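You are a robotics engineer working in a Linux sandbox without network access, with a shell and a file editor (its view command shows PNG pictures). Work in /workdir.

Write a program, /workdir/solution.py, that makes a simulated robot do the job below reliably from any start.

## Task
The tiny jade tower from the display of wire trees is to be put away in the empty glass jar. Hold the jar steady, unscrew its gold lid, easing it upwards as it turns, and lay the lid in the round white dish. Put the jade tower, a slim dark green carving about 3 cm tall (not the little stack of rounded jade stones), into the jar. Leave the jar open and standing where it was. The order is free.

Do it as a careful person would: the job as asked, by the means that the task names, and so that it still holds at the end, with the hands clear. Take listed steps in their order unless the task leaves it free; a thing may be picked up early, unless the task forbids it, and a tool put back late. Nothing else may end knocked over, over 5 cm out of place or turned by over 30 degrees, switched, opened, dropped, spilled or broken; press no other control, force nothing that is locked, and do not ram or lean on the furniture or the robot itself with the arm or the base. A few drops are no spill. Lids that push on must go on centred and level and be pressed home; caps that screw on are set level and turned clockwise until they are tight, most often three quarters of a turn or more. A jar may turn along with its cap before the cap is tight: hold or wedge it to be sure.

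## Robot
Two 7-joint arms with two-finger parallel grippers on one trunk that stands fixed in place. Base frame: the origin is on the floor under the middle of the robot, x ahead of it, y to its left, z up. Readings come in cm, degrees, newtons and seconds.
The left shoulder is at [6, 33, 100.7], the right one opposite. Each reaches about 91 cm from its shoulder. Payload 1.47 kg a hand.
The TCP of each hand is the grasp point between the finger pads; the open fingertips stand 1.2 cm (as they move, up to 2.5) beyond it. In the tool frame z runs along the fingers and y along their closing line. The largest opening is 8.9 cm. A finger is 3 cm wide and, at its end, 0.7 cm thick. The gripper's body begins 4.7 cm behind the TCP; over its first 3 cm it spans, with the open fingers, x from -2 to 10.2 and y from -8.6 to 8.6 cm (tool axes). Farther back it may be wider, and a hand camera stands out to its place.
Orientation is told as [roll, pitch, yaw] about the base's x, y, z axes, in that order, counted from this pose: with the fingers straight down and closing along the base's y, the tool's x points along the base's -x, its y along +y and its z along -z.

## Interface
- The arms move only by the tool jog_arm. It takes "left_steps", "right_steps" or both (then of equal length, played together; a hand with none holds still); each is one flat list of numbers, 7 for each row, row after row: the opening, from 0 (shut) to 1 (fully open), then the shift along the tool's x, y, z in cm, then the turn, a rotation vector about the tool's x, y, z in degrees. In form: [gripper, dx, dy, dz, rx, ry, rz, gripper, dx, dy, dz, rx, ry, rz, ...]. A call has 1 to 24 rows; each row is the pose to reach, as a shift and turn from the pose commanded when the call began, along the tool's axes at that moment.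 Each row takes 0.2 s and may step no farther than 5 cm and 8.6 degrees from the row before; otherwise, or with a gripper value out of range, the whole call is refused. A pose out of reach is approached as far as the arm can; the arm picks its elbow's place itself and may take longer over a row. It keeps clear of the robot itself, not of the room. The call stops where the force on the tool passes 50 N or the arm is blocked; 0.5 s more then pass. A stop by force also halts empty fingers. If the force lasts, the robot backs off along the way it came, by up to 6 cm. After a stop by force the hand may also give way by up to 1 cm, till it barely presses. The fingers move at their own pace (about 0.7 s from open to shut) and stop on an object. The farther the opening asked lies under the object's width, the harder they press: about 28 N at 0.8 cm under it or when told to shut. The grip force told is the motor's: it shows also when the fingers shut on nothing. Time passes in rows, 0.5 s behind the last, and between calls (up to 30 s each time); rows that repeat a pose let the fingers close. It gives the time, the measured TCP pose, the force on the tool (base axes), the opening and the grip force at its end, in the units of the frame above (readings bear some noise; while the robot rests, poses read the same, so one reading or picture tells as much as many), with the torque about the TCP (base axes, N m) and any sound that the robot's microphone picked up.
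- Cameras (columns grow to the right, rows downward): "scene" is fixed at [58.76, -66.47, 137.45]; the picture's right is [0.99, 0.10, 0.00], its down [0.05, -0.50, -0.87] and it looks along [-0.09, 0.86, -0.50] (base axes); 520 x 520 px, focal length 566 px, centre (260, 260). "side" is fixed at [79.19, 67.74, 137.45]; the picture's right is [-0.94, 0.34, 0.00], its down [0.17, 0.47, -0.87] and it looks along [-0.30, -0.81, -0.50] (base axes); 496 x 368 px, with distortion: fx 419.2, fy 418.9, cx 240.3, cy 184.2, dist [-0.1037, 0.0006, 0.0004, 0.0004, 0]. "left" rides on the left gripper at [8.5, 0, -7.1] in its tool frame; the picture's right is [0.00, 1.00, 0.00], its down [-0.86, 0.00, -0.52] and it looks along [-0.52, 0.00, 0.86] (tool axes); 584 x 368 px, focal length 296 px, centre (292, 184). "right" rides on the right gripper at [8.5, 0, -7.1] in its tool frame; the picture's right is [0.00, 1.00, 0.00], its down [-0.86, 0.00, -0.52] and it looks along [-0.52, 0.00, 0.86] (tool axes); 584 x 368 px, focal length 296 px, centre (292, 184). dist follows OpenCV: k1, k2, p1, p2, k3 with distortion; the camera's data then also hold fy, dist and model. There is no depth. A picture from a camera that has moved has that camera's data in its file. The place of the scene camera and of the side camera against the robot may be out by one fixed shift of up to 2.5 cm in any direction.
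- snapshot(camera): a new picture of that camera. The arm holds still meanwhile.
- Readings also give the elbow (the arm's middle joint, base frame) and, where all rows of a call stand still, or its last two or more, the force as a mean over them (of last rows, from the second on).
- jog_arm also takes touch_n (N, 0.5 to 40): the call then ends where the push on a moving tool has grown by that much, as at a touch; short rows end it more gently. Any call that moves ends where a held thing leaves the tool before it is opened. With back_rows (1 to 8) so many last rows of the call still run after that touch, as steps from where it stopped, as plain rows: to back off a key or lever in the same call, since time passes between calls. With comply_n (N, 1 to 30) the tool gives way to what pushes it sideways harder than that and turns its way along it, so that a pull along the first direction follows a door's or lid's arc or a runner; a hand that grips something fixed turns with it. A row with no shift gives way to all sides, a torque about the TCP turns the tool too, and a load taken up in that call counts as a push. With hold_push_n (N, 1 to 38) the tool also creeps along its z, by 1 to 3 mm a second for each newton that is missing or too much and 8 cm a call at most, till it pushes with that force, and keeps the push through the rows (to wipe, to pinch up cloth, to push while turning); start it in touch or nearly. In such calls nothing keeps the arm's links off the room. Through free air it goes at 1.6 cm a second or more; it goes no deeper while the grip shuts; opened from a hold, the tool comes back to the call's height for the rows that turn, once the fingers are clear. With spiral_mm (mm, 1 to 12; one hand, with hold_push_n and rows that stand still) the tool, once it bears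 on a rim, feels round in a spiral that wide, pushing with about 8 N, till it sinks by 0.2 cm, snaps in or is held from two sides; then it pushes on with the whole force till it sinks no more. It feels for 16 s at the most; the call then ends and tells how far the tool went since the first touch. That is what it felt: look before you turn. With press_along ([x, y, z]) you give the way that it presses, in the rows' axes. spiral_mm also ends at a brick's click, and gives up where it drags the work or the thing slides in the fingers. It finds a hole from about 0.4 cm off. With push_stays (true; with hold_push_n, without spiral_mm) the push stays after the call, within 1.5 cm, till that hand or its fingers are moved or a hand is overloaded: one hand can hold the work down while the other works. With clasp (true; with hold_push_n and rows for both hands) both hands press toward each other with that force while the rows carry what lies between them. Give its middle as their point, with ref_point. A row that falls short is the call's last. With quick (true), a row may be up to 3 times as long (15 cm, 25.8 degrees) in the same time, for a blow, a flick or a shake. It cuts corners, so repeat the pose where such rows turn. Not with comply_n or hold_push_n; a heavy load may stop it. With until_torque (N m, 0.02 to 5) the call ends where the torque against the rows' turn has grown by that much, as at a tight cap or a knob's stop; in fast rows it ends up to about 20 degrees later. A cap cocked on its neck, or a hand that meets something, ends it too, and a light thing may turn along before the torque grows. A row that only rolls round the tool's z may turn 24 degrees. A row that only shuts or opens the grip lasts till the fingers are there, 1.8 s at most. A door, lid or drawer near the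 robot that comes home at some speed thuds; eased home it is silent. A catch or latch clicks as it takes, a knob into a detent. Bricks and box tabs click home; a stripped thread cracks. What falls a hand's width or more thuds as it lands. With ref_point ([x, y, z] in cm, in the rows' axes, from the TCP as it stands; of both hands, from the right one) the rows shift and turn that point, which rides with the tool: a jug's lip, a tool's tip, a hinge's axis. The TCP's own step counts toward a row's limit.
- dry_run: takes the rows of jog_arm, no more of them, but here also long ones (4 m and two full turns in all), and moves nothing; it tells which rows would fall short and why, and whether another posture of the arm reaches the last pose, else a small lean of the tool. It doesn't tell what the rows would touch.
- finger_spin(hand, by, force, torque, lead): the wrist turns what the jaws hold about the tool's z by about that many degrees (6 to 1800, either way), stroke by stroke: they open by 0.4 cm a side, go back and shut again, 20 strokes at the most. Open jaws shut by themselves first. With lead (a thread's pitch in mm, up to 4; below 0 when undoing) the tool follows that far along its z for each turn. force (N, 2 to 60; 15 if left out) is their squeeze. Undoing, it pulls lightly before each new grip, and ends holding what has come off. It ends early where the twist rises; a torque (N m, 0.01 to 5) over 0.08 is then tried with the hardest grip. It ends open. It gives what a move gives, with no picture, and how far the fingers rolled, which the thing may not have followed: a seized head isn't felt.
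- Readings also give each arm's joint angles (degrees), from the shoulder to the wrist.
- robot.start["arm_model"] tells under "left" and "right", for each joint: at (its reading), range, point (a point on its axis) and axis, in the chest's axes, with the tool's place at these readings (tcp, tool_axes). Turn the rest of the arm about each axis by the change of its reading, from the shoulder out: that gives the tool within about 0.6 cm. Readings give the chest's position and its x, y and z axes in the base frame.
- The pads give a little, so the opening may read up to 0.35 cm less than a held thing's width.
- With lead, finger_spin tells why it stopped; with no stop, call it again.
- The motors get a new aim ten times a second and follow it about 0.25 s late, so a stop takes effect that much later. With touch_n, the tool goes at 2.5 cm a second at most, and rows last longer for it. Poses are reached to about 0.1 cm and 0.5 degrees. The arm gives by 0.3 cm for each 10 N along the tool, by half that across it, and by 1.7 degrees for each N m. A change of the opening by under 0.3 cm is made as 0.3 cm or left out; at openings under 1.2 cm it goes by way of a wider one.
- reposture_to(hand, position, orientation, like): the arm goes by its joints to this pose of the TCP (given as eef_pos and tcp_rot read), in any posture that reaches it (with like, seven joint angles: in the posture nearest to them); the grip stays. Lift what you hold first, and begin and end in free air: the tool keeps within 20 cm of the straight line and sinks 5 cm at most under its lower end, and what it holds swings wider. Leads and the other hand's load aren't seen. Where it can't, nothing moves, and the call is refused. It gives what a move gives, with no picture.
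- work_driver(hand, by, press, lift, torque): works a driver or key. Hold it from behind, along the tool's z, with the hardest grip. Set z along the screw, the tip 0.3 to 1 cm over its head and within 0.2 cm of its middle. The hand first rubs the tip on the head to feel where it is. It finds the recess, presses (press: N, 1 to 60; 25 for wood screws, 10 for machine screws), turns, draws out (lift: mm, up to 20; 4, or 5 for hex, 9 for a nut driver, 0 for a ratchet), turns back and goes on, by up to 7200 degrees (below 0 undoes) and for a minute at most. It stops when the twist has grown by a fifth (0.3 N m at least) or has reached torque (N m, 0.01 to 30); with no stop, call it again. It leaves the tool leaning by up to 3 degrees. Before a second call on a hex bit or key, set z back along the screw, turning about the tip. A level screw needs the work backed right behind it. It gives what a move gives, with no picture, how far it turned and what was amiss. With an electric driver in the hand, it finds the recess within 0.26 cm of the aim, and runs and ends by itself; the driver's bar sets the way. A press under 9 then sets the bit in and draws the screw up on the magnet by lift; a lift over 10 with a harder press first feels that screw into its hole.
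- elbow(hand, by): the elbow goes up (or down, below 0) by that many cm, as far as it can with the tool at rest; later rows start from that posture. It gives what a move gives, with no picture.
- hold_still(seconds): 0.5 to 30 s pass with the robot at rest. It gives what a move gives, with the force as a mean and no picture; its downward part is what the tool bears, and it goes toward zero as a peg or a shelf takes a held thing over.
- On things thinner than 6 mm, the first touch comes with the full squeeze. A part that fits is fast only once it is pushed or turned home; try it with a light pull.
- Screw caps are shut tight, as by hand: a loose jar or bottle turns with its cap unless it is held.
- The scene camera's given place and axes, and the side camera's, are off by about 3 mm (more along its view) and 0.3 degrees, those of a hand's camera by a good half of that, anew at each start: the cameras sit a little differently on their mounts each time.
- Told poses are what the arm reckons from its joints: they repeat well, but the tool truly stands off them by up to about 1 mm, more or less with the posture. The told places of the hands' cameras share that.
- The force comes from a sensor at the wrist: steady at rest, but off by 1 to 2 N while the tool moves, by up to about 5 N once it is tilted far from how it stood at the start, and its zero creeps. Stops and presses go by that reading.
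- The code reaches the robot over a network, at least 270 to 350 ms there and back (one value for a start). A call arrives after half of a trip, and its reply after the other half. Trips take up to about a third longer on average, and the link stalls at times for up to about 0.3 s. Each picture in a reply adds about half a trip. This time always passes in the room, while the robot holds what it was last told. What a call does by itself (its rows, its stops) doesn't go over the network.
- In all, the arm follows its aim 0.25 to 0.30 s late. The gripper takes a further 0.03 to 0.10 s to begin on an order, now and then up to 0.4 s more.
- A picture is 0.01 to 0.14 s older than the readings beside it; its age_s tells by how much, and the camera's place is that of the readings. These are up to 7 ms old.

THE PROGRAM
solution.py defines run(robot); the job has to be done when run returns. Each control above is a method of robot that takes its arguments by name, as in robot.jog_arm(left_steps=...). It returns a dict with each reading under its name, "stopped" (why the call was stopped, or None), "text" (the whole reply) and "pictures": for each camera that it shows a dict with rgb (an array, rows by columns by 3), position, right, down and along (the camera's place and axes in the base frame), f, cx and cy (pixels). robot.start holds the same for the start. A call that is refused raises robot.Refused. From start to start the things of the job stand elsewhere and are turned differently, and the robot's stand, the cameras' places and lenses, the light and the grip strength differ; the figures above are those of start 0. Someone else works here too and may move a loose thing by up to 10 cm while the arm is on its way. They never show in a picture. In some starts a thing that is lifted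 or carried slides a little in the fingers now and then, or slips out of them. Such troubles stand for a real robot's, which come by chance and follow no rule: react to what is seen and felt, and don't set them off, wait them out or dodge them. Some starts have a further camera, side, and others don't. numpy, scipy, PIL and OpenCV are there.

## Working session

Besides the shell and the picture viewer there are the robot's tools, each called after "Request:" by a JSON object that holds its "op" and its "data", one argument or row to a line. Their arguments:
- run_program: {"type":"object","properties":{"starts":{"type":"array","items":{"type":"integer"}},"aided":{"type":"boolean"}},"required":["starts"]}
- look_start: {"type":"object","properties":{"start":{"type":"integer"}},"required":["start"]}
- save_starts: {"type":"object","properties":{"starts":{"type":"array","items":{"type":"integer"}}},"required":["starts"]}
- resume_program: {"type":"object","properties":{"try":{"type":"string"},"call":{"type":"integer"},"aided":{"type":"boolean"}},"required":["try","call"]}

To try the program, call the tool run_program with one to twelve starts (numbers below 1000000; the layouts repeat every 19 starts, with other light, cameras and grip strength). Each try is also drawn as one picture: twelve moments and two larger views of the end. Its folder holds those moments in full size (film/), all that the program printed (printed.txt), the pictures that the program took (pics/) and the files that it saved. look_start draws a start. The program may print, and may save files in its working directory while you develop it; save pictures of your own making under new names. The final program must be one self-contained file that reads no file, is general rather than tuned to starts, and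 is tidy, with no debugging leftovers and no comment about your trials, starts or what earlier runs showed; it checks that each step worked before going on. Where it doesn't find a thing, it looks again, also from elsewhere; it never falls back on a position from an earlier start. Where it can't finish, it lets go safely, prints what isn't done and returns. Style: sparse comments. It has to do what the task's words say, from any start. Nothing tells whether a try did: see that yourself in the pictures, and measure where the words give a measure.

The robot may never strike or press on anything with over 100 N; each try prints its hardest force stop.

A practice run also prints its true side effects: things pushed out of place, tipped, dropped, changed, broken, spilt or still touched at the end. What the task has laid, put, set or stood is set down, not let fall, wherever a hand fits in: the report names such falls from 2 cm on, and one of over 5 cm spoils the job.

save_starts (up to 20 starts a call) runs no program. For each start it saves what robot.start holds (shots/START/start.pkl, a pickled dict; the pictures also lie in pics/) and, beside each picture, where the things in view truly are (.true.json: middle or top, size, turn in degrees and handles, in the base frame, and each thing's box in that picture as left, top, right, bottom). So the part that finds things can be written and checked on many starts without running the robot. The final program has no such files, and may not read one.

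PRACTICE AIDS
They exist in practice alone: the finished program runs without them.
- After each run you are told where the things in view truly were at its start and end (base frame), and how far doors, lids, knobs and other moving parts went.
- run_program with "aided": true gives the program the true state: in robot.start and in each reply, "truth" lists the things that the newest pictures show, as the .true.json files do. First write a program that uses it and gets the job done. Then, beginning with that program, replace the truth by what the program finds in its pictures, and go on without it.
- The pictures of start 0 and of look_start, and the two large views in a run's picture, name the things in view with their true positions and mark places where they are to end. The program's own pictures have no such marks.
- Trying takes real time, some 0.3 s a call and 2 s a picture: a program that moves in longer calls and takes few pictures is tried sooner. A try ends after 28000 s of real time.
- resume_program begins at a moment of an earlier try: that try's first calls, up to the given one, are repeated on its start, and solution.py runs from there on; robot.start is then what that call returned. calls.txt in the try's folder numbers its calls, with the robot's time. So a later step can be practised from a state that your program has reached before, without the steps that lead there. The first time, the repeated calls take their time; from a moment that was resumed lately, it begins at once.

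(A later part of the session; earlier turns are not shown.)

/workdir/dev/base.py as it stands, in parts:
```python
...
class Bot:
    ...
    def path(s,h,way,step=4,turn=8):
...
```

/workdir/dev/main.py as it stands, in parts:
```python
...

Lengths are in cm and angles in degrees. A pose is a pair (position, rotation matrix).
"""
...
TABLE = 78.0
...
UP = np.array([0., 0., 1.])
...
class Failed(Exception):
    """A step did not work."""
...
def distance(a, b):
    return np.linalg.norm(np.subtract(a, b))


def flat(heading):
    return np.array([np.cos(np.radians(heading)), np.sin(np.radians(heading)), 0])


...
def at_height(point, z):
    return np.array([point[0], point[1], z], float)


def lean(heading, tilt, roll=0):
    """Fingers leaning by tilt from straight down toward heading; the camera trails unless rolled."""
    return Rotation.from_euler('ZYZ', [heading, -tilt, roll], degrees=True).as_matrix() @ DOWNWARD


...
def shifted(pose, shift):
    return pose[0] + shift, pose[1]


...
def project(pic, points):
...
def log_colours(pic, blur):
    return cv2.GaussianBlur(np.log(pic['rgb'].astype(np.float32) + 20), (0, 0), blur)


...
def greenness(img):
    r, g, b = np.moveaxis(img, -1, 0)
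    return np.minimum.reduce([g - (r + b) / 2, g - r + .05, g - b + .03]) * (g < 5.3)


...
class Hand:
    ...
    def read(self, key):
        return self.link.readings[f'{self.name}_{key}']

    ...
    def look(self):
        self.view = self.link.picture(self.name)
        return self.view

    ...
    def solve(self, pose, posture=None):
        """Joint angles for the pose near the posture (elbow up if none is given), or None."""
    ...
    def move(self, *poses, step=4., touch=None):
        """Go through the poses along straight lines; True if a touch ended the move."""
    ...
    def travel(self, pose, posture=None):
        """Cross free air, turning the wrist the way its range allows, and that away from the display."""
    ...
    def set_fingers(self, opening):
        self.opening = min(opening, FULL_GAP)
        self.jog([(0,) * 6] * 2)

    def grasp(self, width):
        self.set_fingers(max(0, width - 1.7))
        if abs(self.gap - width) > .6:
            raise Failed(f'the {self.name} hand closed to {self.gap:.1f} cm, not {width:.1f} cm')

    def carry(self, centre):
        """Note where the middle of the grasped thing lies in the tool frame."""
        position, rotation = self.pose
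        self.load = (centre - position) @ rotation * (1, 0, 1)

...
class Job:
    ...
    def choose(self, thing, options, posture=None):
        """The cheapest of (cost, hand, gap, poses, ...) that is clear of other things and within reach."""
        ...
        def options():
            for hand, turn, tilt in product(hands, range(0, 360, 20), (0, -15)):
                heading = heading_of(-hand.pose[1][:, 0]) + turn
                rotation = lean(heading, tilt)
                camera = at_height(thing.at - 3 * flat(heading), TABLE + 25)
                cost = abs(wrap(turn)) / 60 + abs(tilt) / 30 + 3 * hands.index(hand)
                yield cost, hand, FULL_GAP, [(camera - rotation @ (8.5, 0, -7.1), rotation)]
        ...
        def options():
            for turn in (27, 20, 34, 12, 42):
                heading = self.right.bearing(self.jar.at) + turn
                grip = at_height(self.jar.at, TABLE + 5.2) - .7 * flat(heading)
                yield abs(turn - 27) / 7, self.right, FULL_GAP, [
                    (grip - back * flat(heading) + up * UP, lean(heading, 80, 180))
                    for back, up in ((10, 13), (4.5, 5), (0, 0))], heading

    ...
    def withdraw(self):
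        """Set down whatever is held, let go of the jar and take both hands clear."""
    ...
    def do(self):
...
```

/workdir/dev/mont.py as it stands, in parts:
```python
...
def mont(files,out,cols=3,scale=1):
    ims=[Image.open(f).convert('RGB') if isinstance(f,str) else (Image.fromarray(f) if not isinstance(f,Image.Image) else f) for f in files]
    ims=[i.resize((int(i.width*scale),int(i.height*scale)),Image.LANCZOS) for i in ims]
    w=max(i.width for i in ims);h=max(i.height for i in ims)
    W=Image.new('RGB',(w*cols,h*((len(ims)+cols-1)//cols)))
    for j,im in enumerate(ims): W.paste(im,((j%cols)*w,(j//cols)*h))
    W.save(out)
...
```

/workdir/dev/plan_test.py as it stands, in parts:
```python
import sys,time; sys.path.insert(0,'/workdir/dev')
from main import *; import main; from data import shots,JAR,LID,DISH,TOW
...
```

View /workdir/runs/010_start18/film.png

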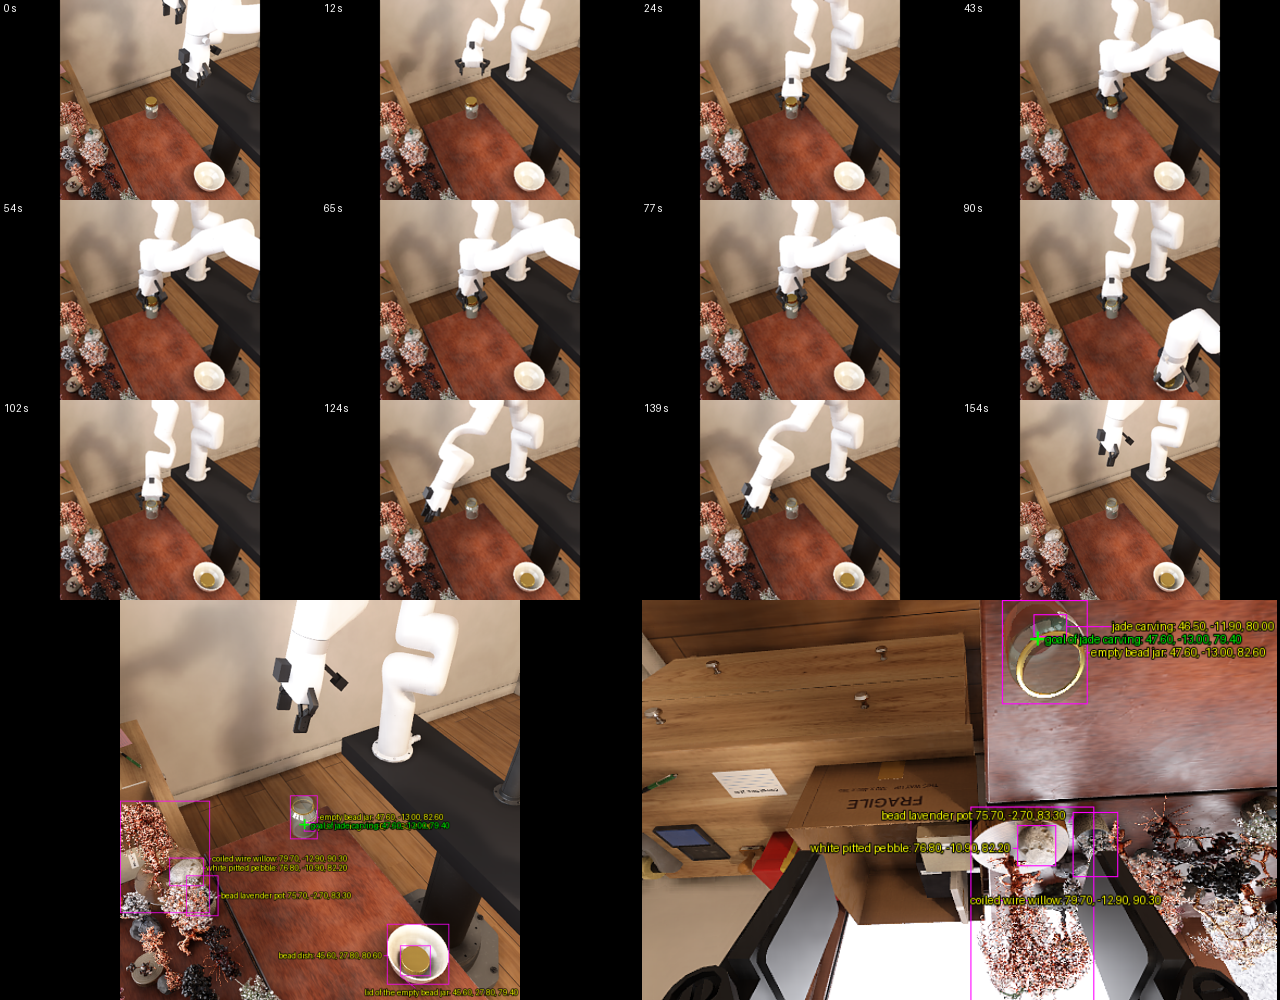

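Request:
{"op": "run_program", "data": {
  "starts": [10,13,14,15,16,17,19,25,28,31,40,43],
  "aided": true
}}

```text
start 10: the program ran to its end; ended at 308 s after 152 calls; force stops 0; side effects: none; picture: runs/011_start10/film.png
truly, at the start (base frame, cm): empty bead jar middle [41.3, 21.5, 82.6], turned -100.0 degrees; bead dish middle [47.2, 43.9, 80.6], turned -147.0 degrees; jade carving middle [77.0, -10.8, 85.4], turned -90.0 degrees; lid of the empty bead jar middle [41.3, 21.5, 86.9], turned -100.0 degrees
truly, at the end (base frame, cm): empty bead jar middle [41.2, 21.6, 82.6], turned -101.0 degrees; bead dish middle [47.3, 43.9, 80.6], turned -146.0 degrees; jade carving middle [42.2, 21.9, 79.0], turned 117.0 degrees; lid of the empty bead jar middle [47.2, 43.9, 79.4], turned 177.0 degrees; trailing bead plant middle [75.3, 50.3, 83.7], turned -90.0 degrees; white pitted pebble middle [76.8, -10.9, 82.2], turned -90.0 degrees; lacy copper tree middle [80.1, 61.1, 84.6], turned -90.0 degrees; flat copper tree middle [75.8, 38.9, 82.1], turned -90.0 degrees; coiled wire willow middle [79.7, -12.9, 90.3], turned -90.0 degrees; bead lavender pot middle [75.7, -2.7, 83.3], turned -90.0 degrees; mixed chip tree middle [86.0, 48.3, 84.3], turned -90.0 degrees
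Problem: the right hand lost what it held.
Problem: the left hand lost what it held.
Problem: the right hand lost what it held.
Problem: the right hand lost what it held.
Done: the lid is in the dish and the tower in the jar.

start 13: the program ran to its end; ended at 187 s after 103 calls; force stops 0; side effects: none; picture: runs/011_start13/film.png
truly, at the start (base frame, cm): empty bead jar middle [63.6, 15.6, 82.6], turned -138.0 degrees; bead dish middle [50.8, 27.8, 80.6], turned 1.0 degrees; jade carving middle [82.0, -0.8, 85.4], turned -90.0 degrees; lid of the empty bead jar middle [63.6, 15.6, 86.9], turned -138.0 degrees
truly, at the end (base frame, cm): empty bead jar middle [63.7, 15.8, 82.6], turned -137.0 degrees; bead dish middle [50.8, 27.9, 80.6], turned 1.0 degrees; jade carving middle [64.2, 15.7, 79.0], turned 179.0 degrees; lid of the empty bead jar middle [50.9, 27.9, 79.4], turned 142.0 degrees; trailing bead plant middle [80.3, 60.3, 83.7], turned -90.0 degrees; flat copper tree middle [80.8, 48.9, 82.1], turned -90.0 degrees
Problem: there is no clear way to the tower.
Done: the lid is in the dish and the tower in the jar.

start 14: the program ran to its end; ended at 150 s after 80 calls; force stops 0; side effects: none; picture: runs/011_start14/film.png
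truly, at the start (base frame, cm): empty bead jar middle [55.6, -3.5, 82.6], turned -109.0 degrees; bead dish middle [46.4, 53.8, 80.6], turned 92.0 degrees; jade carving middle [77.0, -0.8, 85.4], turned -90.0 degrees; lid of the empty bead jar middle [55.6, -3.5, 86.9], turned -109.0 degrees
truly, at the end (base frame, cm): empty bead jar middle [55.7, -3.4, 82.6], turned -108.0 degrees; bead dish middle [46.2, 53.8, 80.6], turned 92.0 degrees; jade carving middle [54.9, -2.1, 80.0], turned -92.0 degrees; lid of the empty bead jar middle [46.1, 53.9, 79.4], turned 172.0 degrees; trailing bead plant middle [75.3, 60.3, 83.7], turned -90.0 degrees; flat copper tree middle [75.8, 48.9, 82.1], turned -90.0 degrees; little copper tree middle [76.1, 39.6, 82.0], turned -90.0 degrees; lacy copper tree middle [80.1, 71.1, 84.6], turned -90.0 degrees; mixed chip tree middle [86.0, 58.3, 84.3], turned -90.0 degrees; white pitted pebble middle [76.8, -0.9, 82.2], turned -90.0 degrees; small bead plant middle [74.2, 31.4, 81.5], turned -90.0 degrees; coiled wire willow middle [79.7, -2.9, 90.3], turned -90.0 degrees
Done: the lid is in the dish and the tower in the jar.

start 15: the program ran to its end; ended at 146 s after 79 calls; force stops 0; side effects: none; picture: runs/011_start15/film.png
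truly, at the start (base frame, cm): empty bead jar middle [50.9, 11.4, 82.6], turned -161.0 degrees; bead dish middle [59.0, 30.8, 80.6], turned -165.0 degrees; jade carving middle [77.0, -5.8, 85.4], turned -90.0 degrees; lid of the empty bead jar middle [50.9, 11.4, 86.9], turned -161.0 degrees
truly, at the end (base frame, cm): empty bead jar middle [50.9, 11.5, 82.6], turned -160.0 degrees; bead dish middle [59.2, 30.8, 80.6], turned -165.0 degrees; jade carving middle [49.5, 11.8, 79.9], turned -76.0 degrees; trailing bead plant middle [75.3, 55.3, 83.7], turned -90.0 degrees; lid of the empty bead jar middle [59.3, 30.7, 79.4], turned 110.0 degrees; flat copper tree middle [75.8, 43.9, 82.1], turned -90.0 degrees; white pitted pebble middle [76.8, -5.9, 82.2], turned -90.0 degrees; lacy copper tree middle [80.1, 66.1, 84.6], turned -90.0 degrees; coiled wire willow middle [79.7, -7.9, 90.3], turned -90.0 degrees; mixed chip tree middle [86.0, 53.3, 84.3], turned -90.0 degrees; little copper tree middle [76.1, 34.6, 82.0], turned -90.0 degrees; bead lavender pot middle [75.7, 2.3, 83.3], turned -90.0 degrees
Done: the lid is in the dish and the tower in the jar.

start 16: the program ran to its end; ended at 144 s after 78 calls; force stops 0; side effects: none; picture: runs/011_start16/film.png
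truly, at the start (base frame, cm): empty bead jar middle [54.5, 12.5, 82.6], turned -169.0 degrees; bead dish middle [61.2, 26.2, 80.6], turned -50.0 degrees; jade carving middle [82.0, -0.8, 85.4], turned -90.0 degrees; lid of the empty bead jar middle [54.5, 12.5, 86.9], turned -169.0 degrees
truly, at the end (base frame, cm): empty bead jar middle [54.5, 12.6, 82.6], turned -170.0 degrees; bead dish middle [61.1, 26.2, 80.6], turned -50.0 degrees; jade carving middle [53.5, 13.9, 80.0], turned -104.0 degrees; trailing bead plant middle [80.3, 60.3, 83.7], turned -90.0 degrees; lid of the empty bead jar middle [61.1, 26.2, 79.4], turned 109.0 degrees; flat copper tree middle [80.8, 48.9, 82.1], turned -90.0 degrees
Done: the lid is in the dish and the tower in the jar.

start 17: the program ran to its end; ended at 143 s after 80 calls; force stops 0; side effects: none; picture: runs/011_start17/film.png
truly, at the start (base frame, cm): empty bead jar middle [43.5, 8.3, 82.6], turned 18.0 degrees; bead dish middle [53.1, 51.8, 80.6], turned -140.0 degrees; jade carving middle [77.0, -0.8, 85.4], turned -90.0 degrees; lid of the empty bead jar middle [43.5, 8.3, 86.9], turned 18.0 degrees
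truly, at the end (base frame, cm): empty bead jar middle [43.5, 8.4, 82.6], turned 18.0 degrees; bead dish middle [53.1, 51.7, 80.6], turned -139.0 degrees; jade carving middle [42.3, 9.0, 79.9], turned -70.0 degrees; lid of the empty bead jar middle [53.1, 51.7, 79.4], turned -65.0 degrees; trailing bead plant middle [75.3, 60.3, 83.7], turned -90.0 degrees; flat copper tree middle [75.8, 48.9, 82.1], turned -90.0 degrees; little copper tree middle [76.1, 39.6, 82.0], turned -90.0 degrees; lacy copper tree middle [80.1, 71.1, 84.6], turned -90.0 degrees; mixed chip tree middle [86.0, 58.3, 84.3], turned -90.0 degrees; white pitted pebble middle [76.8, -0.9, 82.2], turned -90.0 degrees; small bead plant middle [74.2, 31.4, 81.5], turned -90.0 degrees; coiled wire willow middle [79.7, -2.9, 90.3], turned -90.0 degrees
Done: the lid is in the dish and the tower in the jar.

start 19: the program ran to its end; ended at 155 s after 80 calls; force stops 0; side effects: none; picture: runs/011_start19/film.png
truly, at the start (base frame, cm): empty bead jar middle [61.3, -8.2, 82.6], turned 67.0 degrees; bead dish middle [61.8, 18.7, 80.6], turned -165.0 degrees; jade carving middle [77.0, -5.8, 85.4], turned -90.0 degrees; lid of the empty bead jar middle [61.3, -8.2, 86.9], turned 67.0 degrees
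truly, at the end (base frame, cm): empty bead jar middle [61.4, -8.1, 82.6], turned 66.0 degrees; bead dish middle [61.5, 18.7, 80.6], turned -166.0 degrees; jade carving middle [60.6, -6.9, 80.0], turned -95.0 degrees; trailing bead plant middle [75.3, 55.3, 83.7], turned -90.0 degrees; flat copper tree middle [75.8, 43.9, 82.1], turned -90.0 degrees; lacy copper tree middle [80.1, 66.1, 84.6], turned -90.0 degrees; white pitted pebble middle [76.8, -5.9, 82.2], turned -90.0 degrees; coiled wire willow middle [79.7, -7.9, 90.3], turned -90.0 degrees; mixed chip tree middle [86.0, 53.3, 84.3], turned -90.0 degrees; little copper tree middle [76.1, 34.7, 82.0], turned -90.0 degrees; bead lavender pot middle [75.7, 2.3, 83.3], turned -90.0 degrees
Done: the lid is in the dish and the tower in the jar.

start 25: the program ran to its end; ended at 171 s after 82 calls; force stops 0; side effects: none; picture: runs/011_start25/film.png
truly, at the start (base frame, cm): empty bead jar middle [65.6, 2.4, 82.6], turned -34.0 degrees; bead dish middle [48.1, 25.6, 80.6], turned 40.0 degrees; jade carving middle [77.0, -5.8, 85.4], turned -90.0 degrees; lid of the empty bead jar middle [65.6, 2.4, 86.9], turned -34.0 degrees
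truly, at the end (base frame, cm): empty bead jar middle [65.7, 2.8, 82.6], turned -42.0 degrees; bead dish middle [48.0, 25.6, 80.6], turned 40.0 degrees; jade carving middle [64.6, 3.6, 79.9], turned -81.0 degrees; trailing bead plant middle [75.3, 55.3, 83.7], turned -90.0 degrees; flat copper tree middle [75.8, 43.9, 82.1], turned -90.0 degrees; lid of the empty bead jar middle [47.9, 25.7, 79.4], turned -117.0 degrees; white pitted pebble middle [76.8, -5.9, 82.2], turned -90.0 degrees; lacy copper tree middle [80.1, 66.1, 84.6], turned -90.0 degrees; coiled wire willow middle [79.7, -7.9, 90.3], turned -90.0 degrees; mixed chip tree middle [86.0, 53.3, 84.3], turned -90.0 degrees; little copper tree middle [76.1, 34.6, 82.0], turned -90.0 degrees; bead lavender pot middle [75.7, 2.3, 83.3], turned -90.0 degrees
Done: the lid is in the dish and the tower in the jar.

start 28: the program ran to its end; ended at 152 s after 83 calls; force stops 0; side effects: none; picture: runs/011_start28/film.png
truly, at the start (base frame, cm): empty bead jar middle [58.3, 25.1, 82.6], turned -102.0 degrees; bead dish middle [49.3, 45.8, 80.6], turned -17.0 degrees; jade carving middle [77.0, -0.8, 85.4], turned -90.0 degrees; lid of the empty bead jar middle [58.3, 25.1, 86.9], turned -102.0 degrees
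truly, at the end (base frame, cm): empty bead jar middle [58.3, 25.3, 82.6], turned -107.0 degrees; bead dish middle [49.6, 45.9, 80.6], turned -17.0 degrees; jade carving middle [59.6, 24.8, 79.9], turned -30.0 degrees; lid of the empty bead jar middle [49.6, 45.9, 79.4], turned 177.0 degrees; trailing bead plant middle [75.3, 60.3, 83.7], turned -90.0 degrees; flat copper tree middle [75.8, 48.9, 82.1], turned -90.0 degrees; little copper tree middle [76.1, 39.6, 82.0], turned -90.0 degrees; lacy copper tree middle [80.1, 71.1, 84.6], turned -90.0 degrees; mixed chip tree middle [86.0, 58.3, 84.3], turned -90.0 degrees; white pitted pebble middle [76.8, -0.9, 82.2], turned -90.0 degrees; small bead plant middle [74.2, 31.4, 81.5], turned -90.0 degrees; coiled wire willow middle [79.7, -2.9, 90.3], turned -90.0 degrees
Done: the lid is in the dish and the tower in the jar.

start 31: the program ran to its end; ended at 146 s after 79 calls; force stops 0; side effects: none; picture: runs/011_start31/film.png
truly, at the start (base frame, cm): empty bead jar middle [43.0, 2.5, 82.6], turned 168.0 degrees; bead dish middle [45.1, 48.0, 80.6], turned 21.0 degrees; jade carving middle [77.0, -5.8, 85.4], turned -90.0 degrees; lid of the empty bead jar middle [43.0, 2.5, 86.9], turned 168.0 degrees
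truly, at the end (base frame, cm): empty bead jar middle [42.9, 2.7, 82.6], turned 172.0 degrees; bead dish middle [45.1, 48.0, 80.6], turned 21.0 degrees; jade carving middle [41.4, 2.9, 80.0], turned -35.0 degrees; lid of the empty bead jar middle [45.0, 48.0, 79.4], turned 88.0 degrees; trailing bead plant middle [75.3, 55.3, 83.7], turned -90.0 degrees; flat copper tree middle [75.8, 43.9, 82.1], turned -90.0 degrees; white pitted pebble middle [76.8, -5.9, 82.2], turned -90.0 degrees; lacy copper tree middle [80.1, 66.1, 84.6], turned -90.0 degrees; coiled wire willow middle [79.7, -7.9, 90.3], turned -90.0 degrees; mixed chip tree middle [86.0, 53.3, 84.3], turned -90.0 degrees; little copper tree middle [76.1, 34.7, 82.0], turned -90.0 degrees; bead lavender pot middle [75.7, 2.3, 83.3], turned -90.0 degrees
Done: the lid is in the dish and the tower in the jar.

start 40: the program ran to its end; ended at 145 s after 80 calls; force stops 0; side effects: none; picture: runs/011_start40/film.png
truly, at the start (base frame, cm): empty bead jar middle [52.4, 19.7, 82.6], turned 151.0 degrees; bead dish middle [56.1, 41.0, 80.6], turned -129.0 degrees; jade carving middle [77.0, -10.8, 85.4], turned -90.0 degrees; lid of the empty bead jar middle [52.4, 19.7, 86.9], turned 151.0 degrees
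truly, at the end (base frame, cm): empty bead jar middle [52.3, 19.9, 82.6], turned 152.0 degrees; bead dish middle [55.9, 40.9, 80.6], turned -129.0 degrees; jade carving middle [53.5, 19.9, 79.0], turned -136.0 degrees; lid of the empty bead jar middle [55.9, 41.0, 79.4], turned 69.0 degrees; trailing bead plant middle [75.3, 50.3, 83.7], turned -90.0 degrees; white pitted pebble middle [76.8, -10.9, 82.2], turned -90.0 degrees; lacy copper tree middle [80.1, 61.1, 84.6], turned -90.0 degrees; flat copper tree middle [75.8, 38.9, 82.1], turned -90.0 degrees; coiled wire willow middle [79.7, -12.9, 90.3], turned -90.0 degrees; bead lavender pot middle [75.7, -2.7, 83.3], turned -90.0 degrees; mixed chip tree middle [86.0, 48.3, 84.3], turned -90.0 degrees
Done: the lid is in the dish and the tower in the jar.

start 43: the program ran to its end; ended at 147 s after 80 calls; force stops 0; side effects: none; picture: runs/011_start43/film.png
truly, at the start (base frame, cm): empty bead jar middle [40.4, 27.3, 82.6], turned -1.0 degrees; bead dish middle [48.1, 46.9, 80.6], turned 163.0 degrees; jade carving middle [77.0, -0.8, 85.4], turned -90.0 degrees; lid of the empty bead jar middle [40.4, 27.3, 86.9], turned -1.0 degrees; flat copper tree middle [75.8, 48.9, 82.1], turned -90.0 degrees; small bead plant middle [74.2, 31.4, 81.5], turned -90.0 degrees; little copper tree middle [76.1, 39.6, 82.0], turned -90.0 degrees; trailing bead plant middle [75.3, 60.3, 83.7], turned -90.0 degrees
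truly, at the end (base frame, cm): empty bead jar middle [40.5, 27.2, 82.6], turned 0.0 degrees; bead dish middle [48.1, 46.9, 80.6], turned 163.0 degrees; jade carving middle [39.1, 27.6, 79.9], turned -60.0 degrees; lid of the empty bead jar middle [48.1, 46.8, 79.4], turned -85.0 degrees; trailing bead plant middle [75.3, 60.3, 83.7], turned -90.0 degrees; flat copper tree middle [75.8, 48.9, 82.1], turned -90.0 degrees; little copper tree middle [76.1, 39.6, 82.0], turned -90.0 degrees; lacy copper tree middle [80.1, 71.1, 84.6], turned -90.0 degrees; mixed chip tree middle [86.0, 58.3, 84.3], turned -90.0 degrees; white pitted pebble middle [76.8, -0.9, 82.2], turned -90.0 degrees; small bead plant middle [74.2, 31.4, 81.5], turned -90.0 degrees; coiled wire willow middle [79.7, -2.9, 90.3], turned -90.0 degrees
Done: the lid is in the dish and the tower in the jar.
```

```bash
cd /workdir && cat > dev/notes.sh <<'E'
#!/bin/bash
# usage: notes.sh run from to
awk -v a=$2 -v b=$3 '/^[0-9]+ /{n=$1} n>=a && n<=b' /workdir/runs/$1/notes.txt | sed -E -e 's/ q \[[^]]*\]//' -e 's/put_lid_away\///; s/put_tower_away\///; s/ jog_arm//; s/\/move / /' -e 's/ (jar|dish)=\[[^]]*\],[0-9]*//g' -e 's/stopped in row ([0-9]+) \([a-z]* hand\): (.{28}).*/STOP \1 \2/' | cut -c1-${4:-170}
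E
chmod +x dev/notes.sh; dev/notes.sh 011_start10 67 152 | sed -E 's/ lid=\[[^]]*\],[0-9]*//; s/ F \[[^]]*\]//'; echo; dev/notes.sh 011_start13 52 90 | sed -E 's/ lid=\[[^]]*\],[0-9]*//; s/ F \[[^]]*\]//' | grep -v "t=.*travel"
```

```text
67 t=122.8 pick_tower/grasp/set_fingers r [75.81, -10.62, 87.7] [0.2, -33.1, 0.1] gap 1.27 
68 t=123.8 pick_tower r [75.79, -10.63, 88.37] [0.2, -33.1, 0.1] gap 1.27 
69 t=126.7 pick_tower/back_off r [68.7, -10.57, 93.33] [-0.4, -33.0, 0.4] gap 1.25 
70 t=128.7 drop_tower/approach/travel r [55.87, 3.74, 94.18] [-0.4, -33.0, 16.7] gap 0.0 STOP 6 the held thing left the tool
71 t=129.8 withdraw/back_off/rise r [55.86, 3.7, 95.01] [-0.3, -33.0, 16.6] gap 0.0 
72 t=132.1 withdraw/park/travel r [45.97, -19.93, 106.02] [0.3, -15.1, -4.9] gap 8.88 
73 t=134.0 find_tower/views_of/travel r [48.7, -4.35, 94.88] [-0.4, -9.4, 22.2] gap 8.88 
74 t=134.0 snapshot find_tower/views_of right  tower=[64.3, 7.6, 78.6],92
75 t=136.2 find_tower/views_of/travel r [45.64, 7.27, 95.01] [0.3, -10.3, 6.2] gap 8.88 
76 t=136.2 snapshot find_tower/views_of right  tower=[64.3, 7.6, 78.6],92
      find: True [64.47  7.94 78.67] [-0.34 -0.94  0.  ]
77 t=140.1 pick_tower/approach/make_way_for/park/travel r [46.17, -19.93, 106.09] [-0.3, -15.2, -4.6] gap 8.88 
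78 t=145.8 pick_tower/approach/travel l [56.06, 16.59, 97.0] [-0.1, 0.0, 104.7] gap 2.88 
79 t=148.3 pick_tower/approach/travel l [64.48, 7.88, 93.5] [0.1, -0.3, 70.3] gap 2.88 
80 t=148.3 snapshot pick_tower/approach left  tower=[64.3, 7.6, 78.6],92
      sight: True
81 t=153.3 pick_tower/approach l [64.4, 7.94, 84.42] [-0.1, 0.1, 69.8] gap 2.88 
82 t=153.3 snapshot pick_tower/approach left  tower=[64.3, 7.6, 78.6],92
      sight: True
83 t=156.0 pick_tower/approach l [64.49, 7.97, 81.16] [-0.1, 0.1, 69.8] gap 2.88 
84 t=156.0 snapshot pick_tower/approach left  tower=[64.3, 7.6, 78.6],92
      sight: True
85 t=158.7 pick_tower/take_flat l [64.51, 7.87, 80.5] [0.1, -0.3, 70.3] gap 2.88 STOP 7 the force on the tool change
86 t=159.8 pick_tower/take_flat l [64.51, 7.88, 80.72] [0.1, -0.3, 70.3] gap 2.88 
87 t=161.5 pick_tower/take_flat/grasp/set_fingers l [64.51, 7.88, 80.71] [0.1, -0.3, 70.3] gap 1.2 
88 t=163.5 pick_tower/take_flat l [64.52, 8.02, 90.47] [0.3, -0.2, 70.3] gap 0.0 STOP 6 the held thing left the tool
89 t=164.8 withdraw/back_off/rise l [64.48, 7.97, 96.98] [0.3, -0.1, 70.3] gap 0.0 
90 t=170.5 withdraw/park/travel l [52.19, 44.06, 103.85] [-2.5, 0.3, -144.8] gap 8.88 
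91 t=173.0 withdraw/park/travel l [48.0, 56.0, 106.07] [-0.3, 0.2, -94.9] gap 8.88 
92 t=176.1 find_tower/views_of/travel r [57.05, -0.05, 95.08] [-0.3, -10.0, 21.1] gap 8.88 
93 t=176.1 snapshot find_tower/views_of right  tower=[63.6, 12.1, 78.6],91
94 t=179.1 find_tower/views_of/travel r [54.33, 11.79, 95.01] [0.1, -9.9, 5.2] gap 8.88 
95 t=179.1 snapshot find_tower/views_of right  tower=[63.6, 12.1, 78.6],91
      find: True [63.63 12.34 78.82] [0.64 0.77 0.  ]
96 t=185.4 pick_tower/approach/travel r [49.11, 5.83, 97.01] [0.5, 11.2, -145.1] gap 2.88 
97 t=191.9 pick_tower/approach/travel r [51.91, 7.08, 96.33] [0.1, -14.9, 49.9] gap 2.88 
98 t=193.7 pick_tower/approach/travel r [63.57, 12.24, 93.71] [0.1, -14.7, 49.9] gap 2.88 
99 t=193.7 snapshot pick_tower/approach right  tower=[63.6, 12.1, 78.6],91
      sight: True
100 t=198.7 pick_tower/approach r [63.45, 12.18, 84.98] [-0.4, -15.2, 50.0] gap 2.88 
101 t=198.7 snapshot pick_tower/approach right  tower=[63.6, 12.1, 78.6],91
      sight: True
102 t=201.5 pick_tower/approach r [63.47, 12.23, 81.46] [0.1, -14.8, 49.9] gap 2.88 
103 t=201.5 snapshot pick_tower/approach right  tower=[63.6, 12.1, 78.6],91
      sight: True
104 t=204.1 pick_tower/take_flat r [63.51, 12.18, 80.89] [0.0, -15.1, 50.1] gap 2.88 STOP 6 the force on the tool change
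105 t=205.1 pick_tower/take_flat r [63.53, 12.17, 81.09] [0.0, -15.1, 50.1] gap 2.88 
106 t=206.6 pick_tower/take_flat/grasp/set_fingers r [63.53, 12.18, 81.09] [0.0, -15.2, 50.1] gap 1.15 
107 t=208.8 pick_tower/take_flat r [63.59, 12.13, 93.73] [-0.1, -15.2, 50.2] gap 0.0 STOP 7 the held thing left the tool
108 t=210.7 withdraw/back_off/rise r [63.58, 12.11, 94.92] [0.0, -15.2, 50.1] gap 0.0 
109 t=216.4 withdraw/park/travel r [54.57, -3.44, 100.23] [-9.9, 9.7, -171.2] gap 8.88 
110 t=222.1 withdraw/park/travel r [46.01, -20.02, 105.95] [0.0, -15.2, -5.0] gap 8.88 
111 t=224.7 find_tower/views_of/travel r [56.6, 4.14, 94.99] [0.2, -9.7, 24.2] gap 8.88 
112 t=224.7 snapshot find_tower/views_of right  tower=[62.2, 15.0, 78.6],91
113 t=226.7 find_tower/views_of/travel r [53.38, 15.51, 95.02] [-0.2, -10.1, 8.1] gap 8.88 
114 t=226.7 snapshot find_tower/views_of right  tower=[62.2, 15.0, 78.6],91
      find: True [62.01 15.24 78.71] [ 0.91 -0.42  0.  ]
115 t=229.3 pick_tower/approach/travel r [61.58, 15.48, 93.95] [0.2, -30.2, -24.8] gap 2.85 
116 t=229.3 snapshot pick_tower/approach right  tower=[62.2, 15.0, 78.6],91
      sight: True
117 t=234.3 pick_tower/approach r [61.51, 15.51, 84.89] [0.0, -30.1, -25.2] gap 2.85 
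118 t=234.3 snapshot pick_tower/approach right  tower=[62.2, 15.0, 78.6],91
      sight: True
119 t=237.1 pick_tower/approach r [61.63, 15.37, 81.53] [-0.3, -29.6, -25.0] gap 2.85 
120 t=237.1 snapshot pick_tower/approach right  tower=[62.2, 15.0, 78.6],91
      sight: True
121 t=239.7 pick_tower/take_flat r [61.54, 15.47, 80.98] [0.1, -30.1, -24.7] gap 2.85 STOP 7 the force on the tool change
122 t=240.8 pick_tower/take_flat r [61.56, 15.47, 81.17] [0.0, -30.1, -24.7] gap 2.85 
123 t=242.3 pick_tower/take_flat/grasp/set_fingers r [61.55, 15.49, 81.2] [0.6, -29.9, -24.9] gap 1.2 
124 t=244.6 pick_tower/take_flat r [61.53, 15.58, 94.15] [0.2, -30.1, -25.1] gap 0.0 STOP 7 the held thing left the tool
125 t=245.7 withdraw/back_off/rise r [61.52, 15.55, 95.0] [0.3, -30.1, -25.2] gap 0.0 
126 t=249.6 withdraw/park/travel r [46.01, -19.96, 106.08] [-0.2, -15.1, -4.9] gap 8.88 
127 t=252.9 find_tower/views_of/travel r [55.43, 6.62, 95.09] [0.2, -10.1, 26.5] gap 8.88 
128 t=252.9 snapshot find_tower/views_of right  tower=[52.6, 19.7, 78.6],91
129 t=255.3 find_tower/views_of/travel r [51.53, 18.07, 94.96] [-0.1, -9.9, 10.9] gap 8.88 
130 t=255.3 snapshot find_tower/views_of right  tower=[52.6, 19.7, 78.6],91
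      find: True [52.39 19.83 78.85] [ 0.98 -0.17  0.  ]
131 t=261.5 pick_tower/approach/travel r [44.43, 10.46, 97.02] [2.3, 1.7, -137.7] gap 2.85 
132 t=265.6 pick_tower/approach/travel r [52.29, 19.73, 93.5] [-0.3, 0.2, 170.0] gap 2.85 
133 t=265.6 snapshot pick_tower/approach right  tower=[52.6, 19.7, 78.6],91
      sight: True
134 t=270.5 pick_tower/approach r [52.31, 19.95, 84.53] [0.2, 0.1, 170.2] gap 2.85 
135 t=270.5 snapshot pick_tower/approach right  tower=[52.6, 19.7, 78.6],91
      sight: True
136 t=273.3 pick_tower/approach r [52.4, 19.81, 81.2] [0.2, -0.3, 170.1] gap 2.85 
137 t=273.3 snapshot pick_tower/approach right  tower=[52.6, 19.7, 78.6],91
      sight: True
138 t=275.8 pick_tower/take_flat r [52.44, 19.77, 80.58] [-0.4, 0.0, 170.1] gap 2.85 STOP 6 the force on the tool change
139 t=276.8 pick_tower/take_flat r [52.48, 19.86, 80.79] [-0.4, 0.1, 170.1] gap 2.85 
140 t=278.3 pick_tower/take_flat/grasp/set_fingers r [52.47, 19.87, 80.8] [-0.4, 0.1, 170.1] gap 1.2 
141 t=281.6 pick_tower/take_flat r [52.27, 19.75, 93.81] [-0.4, 0.1, 169.7] gap 1.2 
142 t=287.5 drop_tower/approach/travel r [40.06, 14.13, 97.04] [22.4, -10.4, -49.8] gap 1.2 
143 t=291.3 drop_tower/approach/travel r [40.58, 20.61, 94.52] [0.0, -33.0, 36.9] gap 1.2 
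144 t=291.3 snapshot drop_tower/approach right  tower=[41.7, 21.4, 92.6],141
      match: open jar 0.65 [41.19 21.64 86.  ]
145 t=293.8 drop_tower/approach r [40.27, 20.92, 91.8] [0.0, -33.0, 36.9] gap 1.2 
146 t=293.8 snapshot drop_tower/approach right  tower=[41.3, 21.7, 89.9],141
      match: open jar 0.65 [41.29 21.69 86.  ]
147 t=297.2 drop_tower r [40.4, 21.02, 89.19] [0.1, -33.0, 36.8] gap 1.2 
148 t=299.2 drop_tower/release/set_fingers r [40.41, 21.03, 89.26] [0.1, -33.1, 36.8] gap 1.6 
149 t=300.5 drop_tower/rise r [40.25, 21.03, 96.22] [-0.3, -33.0, 37.1] gap 1.6 
150 t=303.0 tower_in_jar/overlook/approach/travel r [46.64, 23.24, 95.8] [0.0, 0.0, 17.2] gap 8.88 
151 t=303.0 snapshot tower_in_jar/overlook/approach right  tower=[42.2, 21.9, 79.0],91
      match: open jar 0.79 [41.24 21.64 86.  ]
      area 2.97
152 t=307.9 withdraw/park/travel r [45.84, -19.91, 106.06] [0.0, -15.1, -5.3] gap 8.88 

52 t=101.6 reposture_to withdraw/park/swing r [45.97, -20.04, 106.04] [0.2, -14.9, -5.1] gap 8.89 
54 t=103.4 snapshot find_tower/views_of right  tower=[82.0, -0.8, 85.4],0
      find: False None None
56 t=105.4 snapshot find_tower/views_of right  tower=[82.0, -0.8, 85.4],0
      find: True [82.12 -0.53 85.52] [0. 0. 1.]
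58 t=107.7 snapshot find_tower/views_of right  tower=[82.0, -0.8, 85.4],0
      find: False [82.12 -0.53 85.52] [0. 0. 1.]
60 t=110.0 snapshot pick_tower/approach right  tower=[82.0, -0.8, 85.4],0
      sight: True
61 t=113.4 pick_tower/approach r [77.57, -0.53, 88.35] [-0.1, -33.2, 0.1] gap 2.96 
62 t=113.4 snapshot pick_tower/approach right  tower=[82.0, -0.8, 85.4],0
      sight: True
63 t=116.1 pick_tower/approach r [80.86, -0.51, 87.65] [-0.1, -32.7, 0.0] gap 2.96 
64 t=116.1 snapshot pick_tower/approach right  tower=[82.0, -0.8, 85.4],0
      sight: False
65 t=119.4 pick_tower/approach/back_off r [73.87, -0.53, 92.66] [-0.1, -32.8, 0.1] gap 2.96 
67 t=121.8 snapshot pick_tower/approach/find_tower/views_of right  tower=[82.0, -0.8, 85.4],0
      find: False [82.12 -0.53 85.52] [0. 0. 1.]
69 t=124.4 snapshot pick_tower/approach/find_tower/views_of right  tower=[82.0, -0.8, 85.4],0
      find: True [81.46 -0.81 85.98] [0.78 0.37 0.5 ]
71 t=127.5 snapshot pick_tower/approach/find_tower/views_of right  tower=[82.0, -0.8, 85.4],0
      find: False [81.46 -0.81 85.98] [0.78 0.37 0.5 ]
74 t=134.6 snapshot find_tower/views_of right  tower=[82.0, -0.8, 85.4],0
      find: False [81.46 -0.81 85.98] [0.78 0.37 0.5 ]
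76 t=137.0 snapshot find_tower/views_of right  tower=[82.0, -0.8, 85.4],0
      find: True [81.4  -0.82 85.99] [-0.25 -0.04  0.97]
78 t=139.5 snapshot find_tower/views_of right  tower=[82.0, -0.8, 85.4],0
80 t=141.8 snapshot find_tower/views_of right  tower=[82.0, -0.8, 85.4],0
      find: True [82.04 -0.58 85.43] [0. 0. 1.]
82 t=144.8 snapshot pick_tower/approach right  tower=[82.0, -0.8, 85.4],0
      sight: True
83 t=148.0 pick_tower/approach r [77.38, -0.71, 88.21] [0.2, -33.0, -0.3] gap 3.0 
84 t=148.0 snapshot pick_tower/approach right  tower=[82.0, -0.8, 85.4],0
      sight: True
85 t=150.8 pick_tower/approach r [80.86, -0.52, 87.73] [0.3, -33.0, -0.3] gap 3.0 
86 t=150.8 snapshot pick_tower/approach right  tower=[82.0, -0.8, 85.4],0
      sight: True
87 t=152.9 pick_tower/grasp/set_fingers r [80.84, -0.54, 87.74] [0.2, -33.0, 0.2] gap 1.29 
88 t=154.0 pick_tower r [80.84, -0.58, 88.2] [-0.5, -33.0, 0.1] gap 1.29 
89 t=156.9 pick_tower/back_off r [73.91, -0.61, 93.28] [-0.4, -33.0, 0.1] gap 1.29 
90 t=157.9 pick_tower/back_off/rise r [73.93, -0.6, 93.27] [-0.4, -33.1, 0.1] gap 1.29 
```

```bash
cd /workdir && cat > dev/tw.py <<'E'
import sys,pickle; sys.path.insert(0,'/workdir/dev')
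from main import *; from mont import mont
run=sys.argv[1]; want=sys.argv[2:]; ims=[];gs=[]
for tag,cam,p,r in pickle.load(open(f'/workdir/runs/{run}/log.pkl','rb')):
    if tag.split()[0] in want:
        t=[x for x in r.get('truth',[]) if x['name']=='jade carving']
        if t: T=np.array(t[0]['centre'])
        u,v=project(p,T); w=int(5*p['f']/distance(T,p['position']))
        M=np.float32([[2*w/300,0,u-w],[0,2*w/300,v-w]])
        f=lambda im:cv2.warpAffine(im,M,(300,300),flags=cv2.INTER_NEAREST|cv2.WARP_INVERSE_MAP)
        g=greenness(log_colours(p,.8)); G=np.repeat(np.clip(g/.2*255,0,255).astype(np.uint8)[...,None],3,-1); G[...,0][g>.06]=255
        ims.append(f(p['rgb'])); gs.append(f(G))
mont(ims+gs,'/tmp/m.png',len(ims),1)
E
python3 dev/tw.py 011_start13 56 58 62 64 67 69 76; dev/notes.sh 011_start13 53 59 200;  dev/notes.sh 011_start13 66 76 200 | grep travel
```

```text
53 t=103.4 find_tower/views_of/travel r [62.12, -12.05, 101.07] [-0.1, -19.9, 8.6] gap 8.89 F [-0.5, 0.6, 0.2] 
54 t=103.4 snapshot find_tower/views_of right  tower=[82.0, -0.8, 85.4],0 lid=[50.9, 27.9, 79.4],0
      find: False None None
55 t=105.4 find_tower/views_of/travel r [61.98, -0.18, 100.92] [-0.4, -20.0, -7.4] gap 8.89 F [-0.4, -0.2, -0.2] 
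56 t=105.4 snapshot find_tower/views_of right  tower=[82.0, -0.8, 85.4],0 lid=[50.9, 27.9, 79.4],0
      find: True [82.12 -0.53 85.52] [0. 0. 1.]
57 t=107.7 find_tower/views_of/travel r [73.24, -6.6, 97.47] [0.5, -20.1, 9.1] gap 8.89 F [-0.2, -0.1, -0.7] 
58 t=107.7 snapshot find_tower/views_of right  tower=[82.0, -0.8, 85.4],0 lid=[50.9, 27.9, 79.4],0
      find: False [82.12 -0.53 85.52] [0. 0. 1.]
59 t=110.0 pick_tower/approach/travel r [73.89, -0.52, 91.82] [-0.2, -33.2, 0.1] gap 2.96 F [-0.6, 0.7, -0.2] 
66 t=121.8 pick_tower/approach/find_tower/views_of/travel r [73.25, -6.65, 97.55] [0.0, -19.9, 8.9] gap 8.89 F [-0.2, 0.5, -0.4] 
68 t=124.4 pick_tower/approach/find_tower/views_of/travel r [53.59, -10.94, 94.94] [0.3, -10.3, 13.4] gap 8.89 F [-0.7, 0.3, -0.3] 
70 t=127.5 pick_tower/approach/find_tower/views_of/travel r [72.62, -6.93, 97.94] [-0.1, -20.0, 9.1] gap 8.89 F [-0.5, 0.6, 0.0] 
72 t=131.3 withdraw/park/travel r [46.0, -19.9, 106.06] [0.0, -14.9, -5.2] gap 8.89 F [-0.4, 0.3, -0.1] 
73 t=134.6 find_tower/views_of/travel r [72.48, -7.06, 98.06] [-0.3, -19.8, 9.2] gap 8.89 F [-0.3, 0.7, 0.0] 
75 t=137.0 find_tower/views_of/travel r [53.56, -10.93, 94.89] [0.1, -10.5, 13.6] gap 8.89 F [-0.4, 0.1, -0.1] 
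```

View /tmp/m.png

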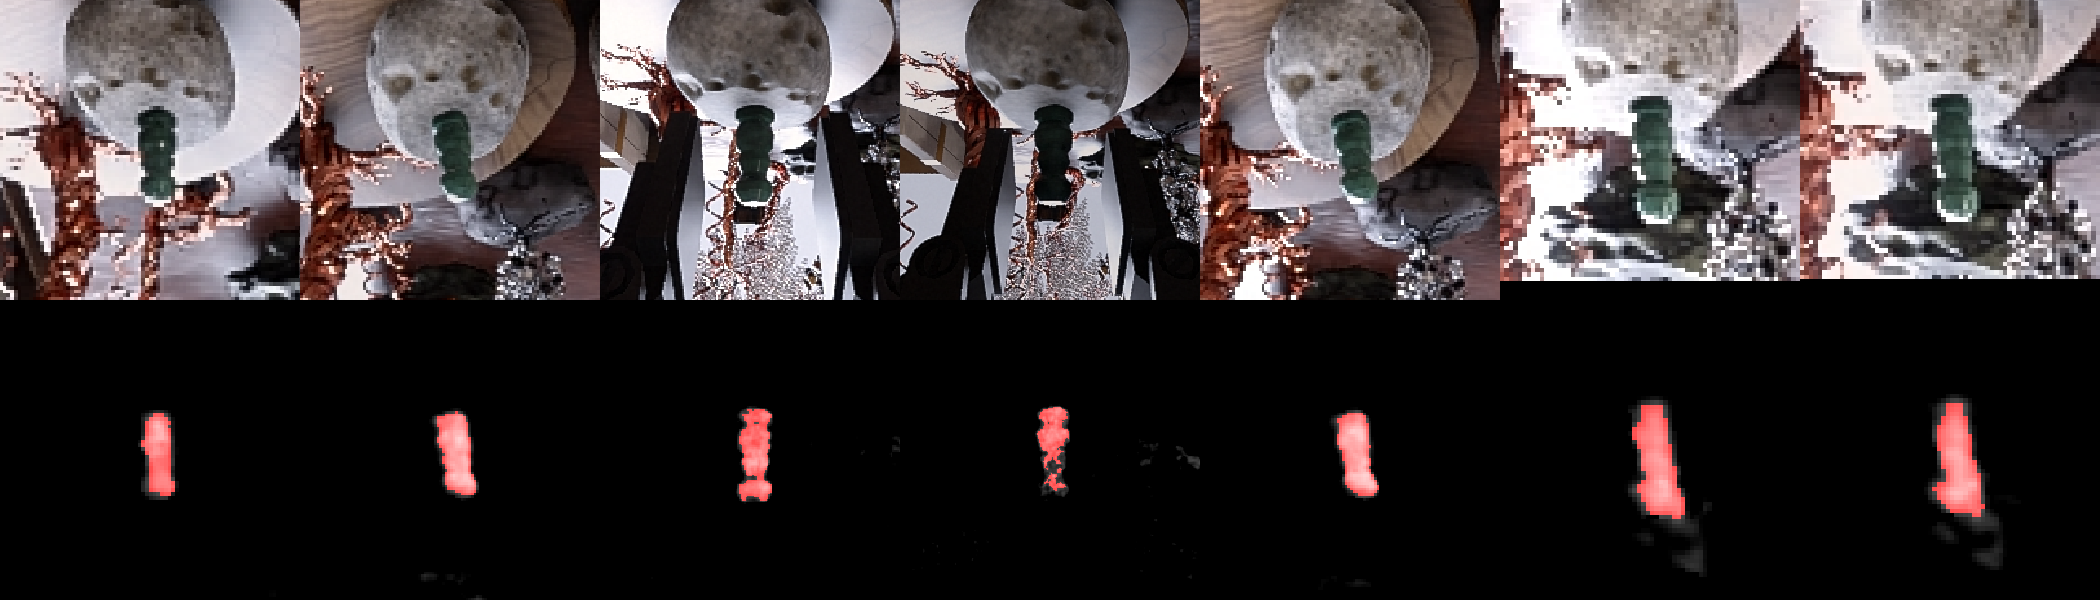

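```bash
cd /workdir && cat > dev/rep.py <<'E'
class Edit:
    def __init__(s,f='/workdir/dev/main.py'): s.f=f; s.s=open(f).read()
    def __call__(s,a,b,n=1):
        assert s.s.count(a)==n,(a,s.s.count(a)); s.s=s.s.replace(a,b)
    def between(s,a,b,new):
        i=s.s.index(a); j=s.s.index(b,i); s.s=s.s[:i]+new+s.s[j:]
    def save(s): open(s.f,'w').write(s.s)
E
python3 - <<'E'
import sys; sys.path.insert(0,'/workdir/dev')
from rep import Edit
rep=Edit()
rep('''class Failed(Exception):
    """A step did not work."""
''','''class Failed(Exception):
    """A step did not work."""


class Slipped(Failed):
    """What was carried has left the fingers."""
''')
rep("raise Failed(f'the {self.name} hand lost what it held')","raise Slipped(f'the {self.name} hand lost what it held')")
rep('''        """Close in stage by stage, looking after each, and begin anew if the thing has moved."""''',
'''        """Close in pose by pose, looking at each, and begin anew if the thing has moved.

        The last pose is left to the caller; it is returned with the hand.
        """''')
rep("for stage, pose in enumerate(poses):","for stage, pose in enumerate(poses[:-1]):")
rep("return hand, shifted(pose, thing.at - aim), *more","return hand, shifted(poses[-1], thing.at - aim), *more")
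rep("[(camera - rotation @ (8.5, 0, -7.1), rotation)]","[(camera - rotation @ (8.5, 0, -7.1), rotation)] * 2")
rep('''        self.right.move(pose, step=.5)
        self.hold = pose, heading
''','''        self.hold = pose, heading
        if self.right.move(pose, step=1, touch=3):
            raise Failed('the fingers did not fit round the jar')
''')
rep("for up in (13, 4, .7)]","for up in (13, 3.5, .7)]")
rep('''        hand.move(pose, shifted(pose, -1.6 * UP), step=.2, touch=2)
''','''        if hand.move(pose, step=.5, touch=2):
            raise Failed('the fingers came down on something')
        hand.move(shifted(pose, -1.6 * UP), step=.2, touch=2)
''')
rep("rotation) for up in (7, 2.5)]","rotation) for up in (7, 2.5, -3.5)]")
rep('''        touched = left.move(shifted(pose, -7 * UP), step=.3, touch=2.5)
        if not touched or left.pose[0][2] > pose[0][2] - 3.5:
''','''        if not left.move(shifted(pose, -UP), step=.3, touch=2.5) or left.pose[0][2] > pose[0][2] + 2.5:
''')
rep('''        hand.grasp(width)
        hand.carry(self.tower.at)
''','''        if hand.move(pose, step=.5, touch=2):
            raise Failed('the fingers met something beside the tower')
        hand.grasp(width)
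        hand.carry(self.tower.at)
''')
rep("rotation) for up in (5.7, 2.9)]","rotation) for up in (5.7, 2.9, .3)]")
rep("hand.move(shifted(pose, -2.6 * UP), step=.3, touch=1.5)","hand.move(pose, step=.3, touch=1.5)")
rep.between('''        for side in (-1, 1):
            position = point - 9''','''    def find_tower''','''        for side in (-1, 1):
            rotation = lean(heading - 8 * side, 20 if point[2] > TABLE + 4 else 10)
            beside = at_height(point + 6 * side * flat(heading + 90), max(point[2] + 12, TABLE + 17))
            poses = ((beside - back * flat(heading), rotation) for back in (9, 12, 15, 19))
            pose = next((pose for pose in poses if hand.solve(pose) is not None), None)
            if pose and not self.attempt(lambda: hand.travel(pose)):
                yield hand.look()

''')
rep.between('''    @staticmethod
    def attempt''','''    def do(self)''','''    @staticmethod
    def attempt(step):
        """Run the step and return what went wrong, if anything."""
        try:
            step()
        except Failed as error:
            print(f'Problem: {error}.')
            return error
        return None

    def persist(self, step):
        patience = 20
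        while patience > 0:
            error = self.attempt(step)
            self.withdraw()
            if not error:
                return
            patience -= 1 if isinstance(error, Slipped) else 4

''')
rep.save()
E
cat > dev/inject.py <<'E'

# ---- fault injection, development only ----
import random
_run2=run
def run(robot):
    rnd=random.Random(int(sum(robot.start['left_joint angles'])*10+robot.start['pictures']['scene']['rgb'].sum())+SEED)
    left={'lid':LID_DROPS,'tower':TOWER_DROPS}
    ap=Job.approach
    def approach(self,thing,options,posture=None):
        for h in (self.left,self.right):
            what='lid' if thing is self.dish else 'tower'
            if h.load is not None and left[what]>0:
                left[what]-=1
                _,_,poses,*_=self.choose(thing,options(),posture); p,R=h.pose; s=rnd.uniform(*RANGE[what])
                h.move((p+(poses[0][0]-p)*s,R)); print('INJECT drop',what,round(s,2),h.pose[0])
                o=h.opening; l=h.load; h.load=None; h.set_fingers(h.gap+.6); h.load=l; h.set_fingers(o)
        if SHIFT and thing not in shifted_once and 'overlook' not in [f.name for f in traceback.extract_stack()]:
            shifted_once.append(thing)
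            if thing is not self.tower:
                d=flat(rnd.uniform(0,360))*rnd.uniform(5,10); thing.at=thing.at+d; print('INJECT shift',thing.name,d)
        return ap(self,thing,options,posture)
    shifted_once=[]
    Job.approach=approach
    _run2(robot)
E
cat > dev/build.sh <<'E'
#!/bin/bash
cd /workdir
case "$1" in
 final) cp dev/main.py solution.py;;
 debug) cat dev/main.py dev/tail.py > solution.py;;
 *) (cat dev/main.py dev/tail.py; echo "SEED=0; LID_DROPS=0; TOWER_DROPS=0; SHIFT=0; RANGE={'lid':(.1,.8),'tower':(0,.95)}; $1"; cat dev/inject.py) > solution.py;;
esac
python3 -c "import solution"
E
chmod +x dev/build.sh; dev/build.sh "LID_DROPS=1; TOWER_DROPS=1"
```

```text
(no output)
```

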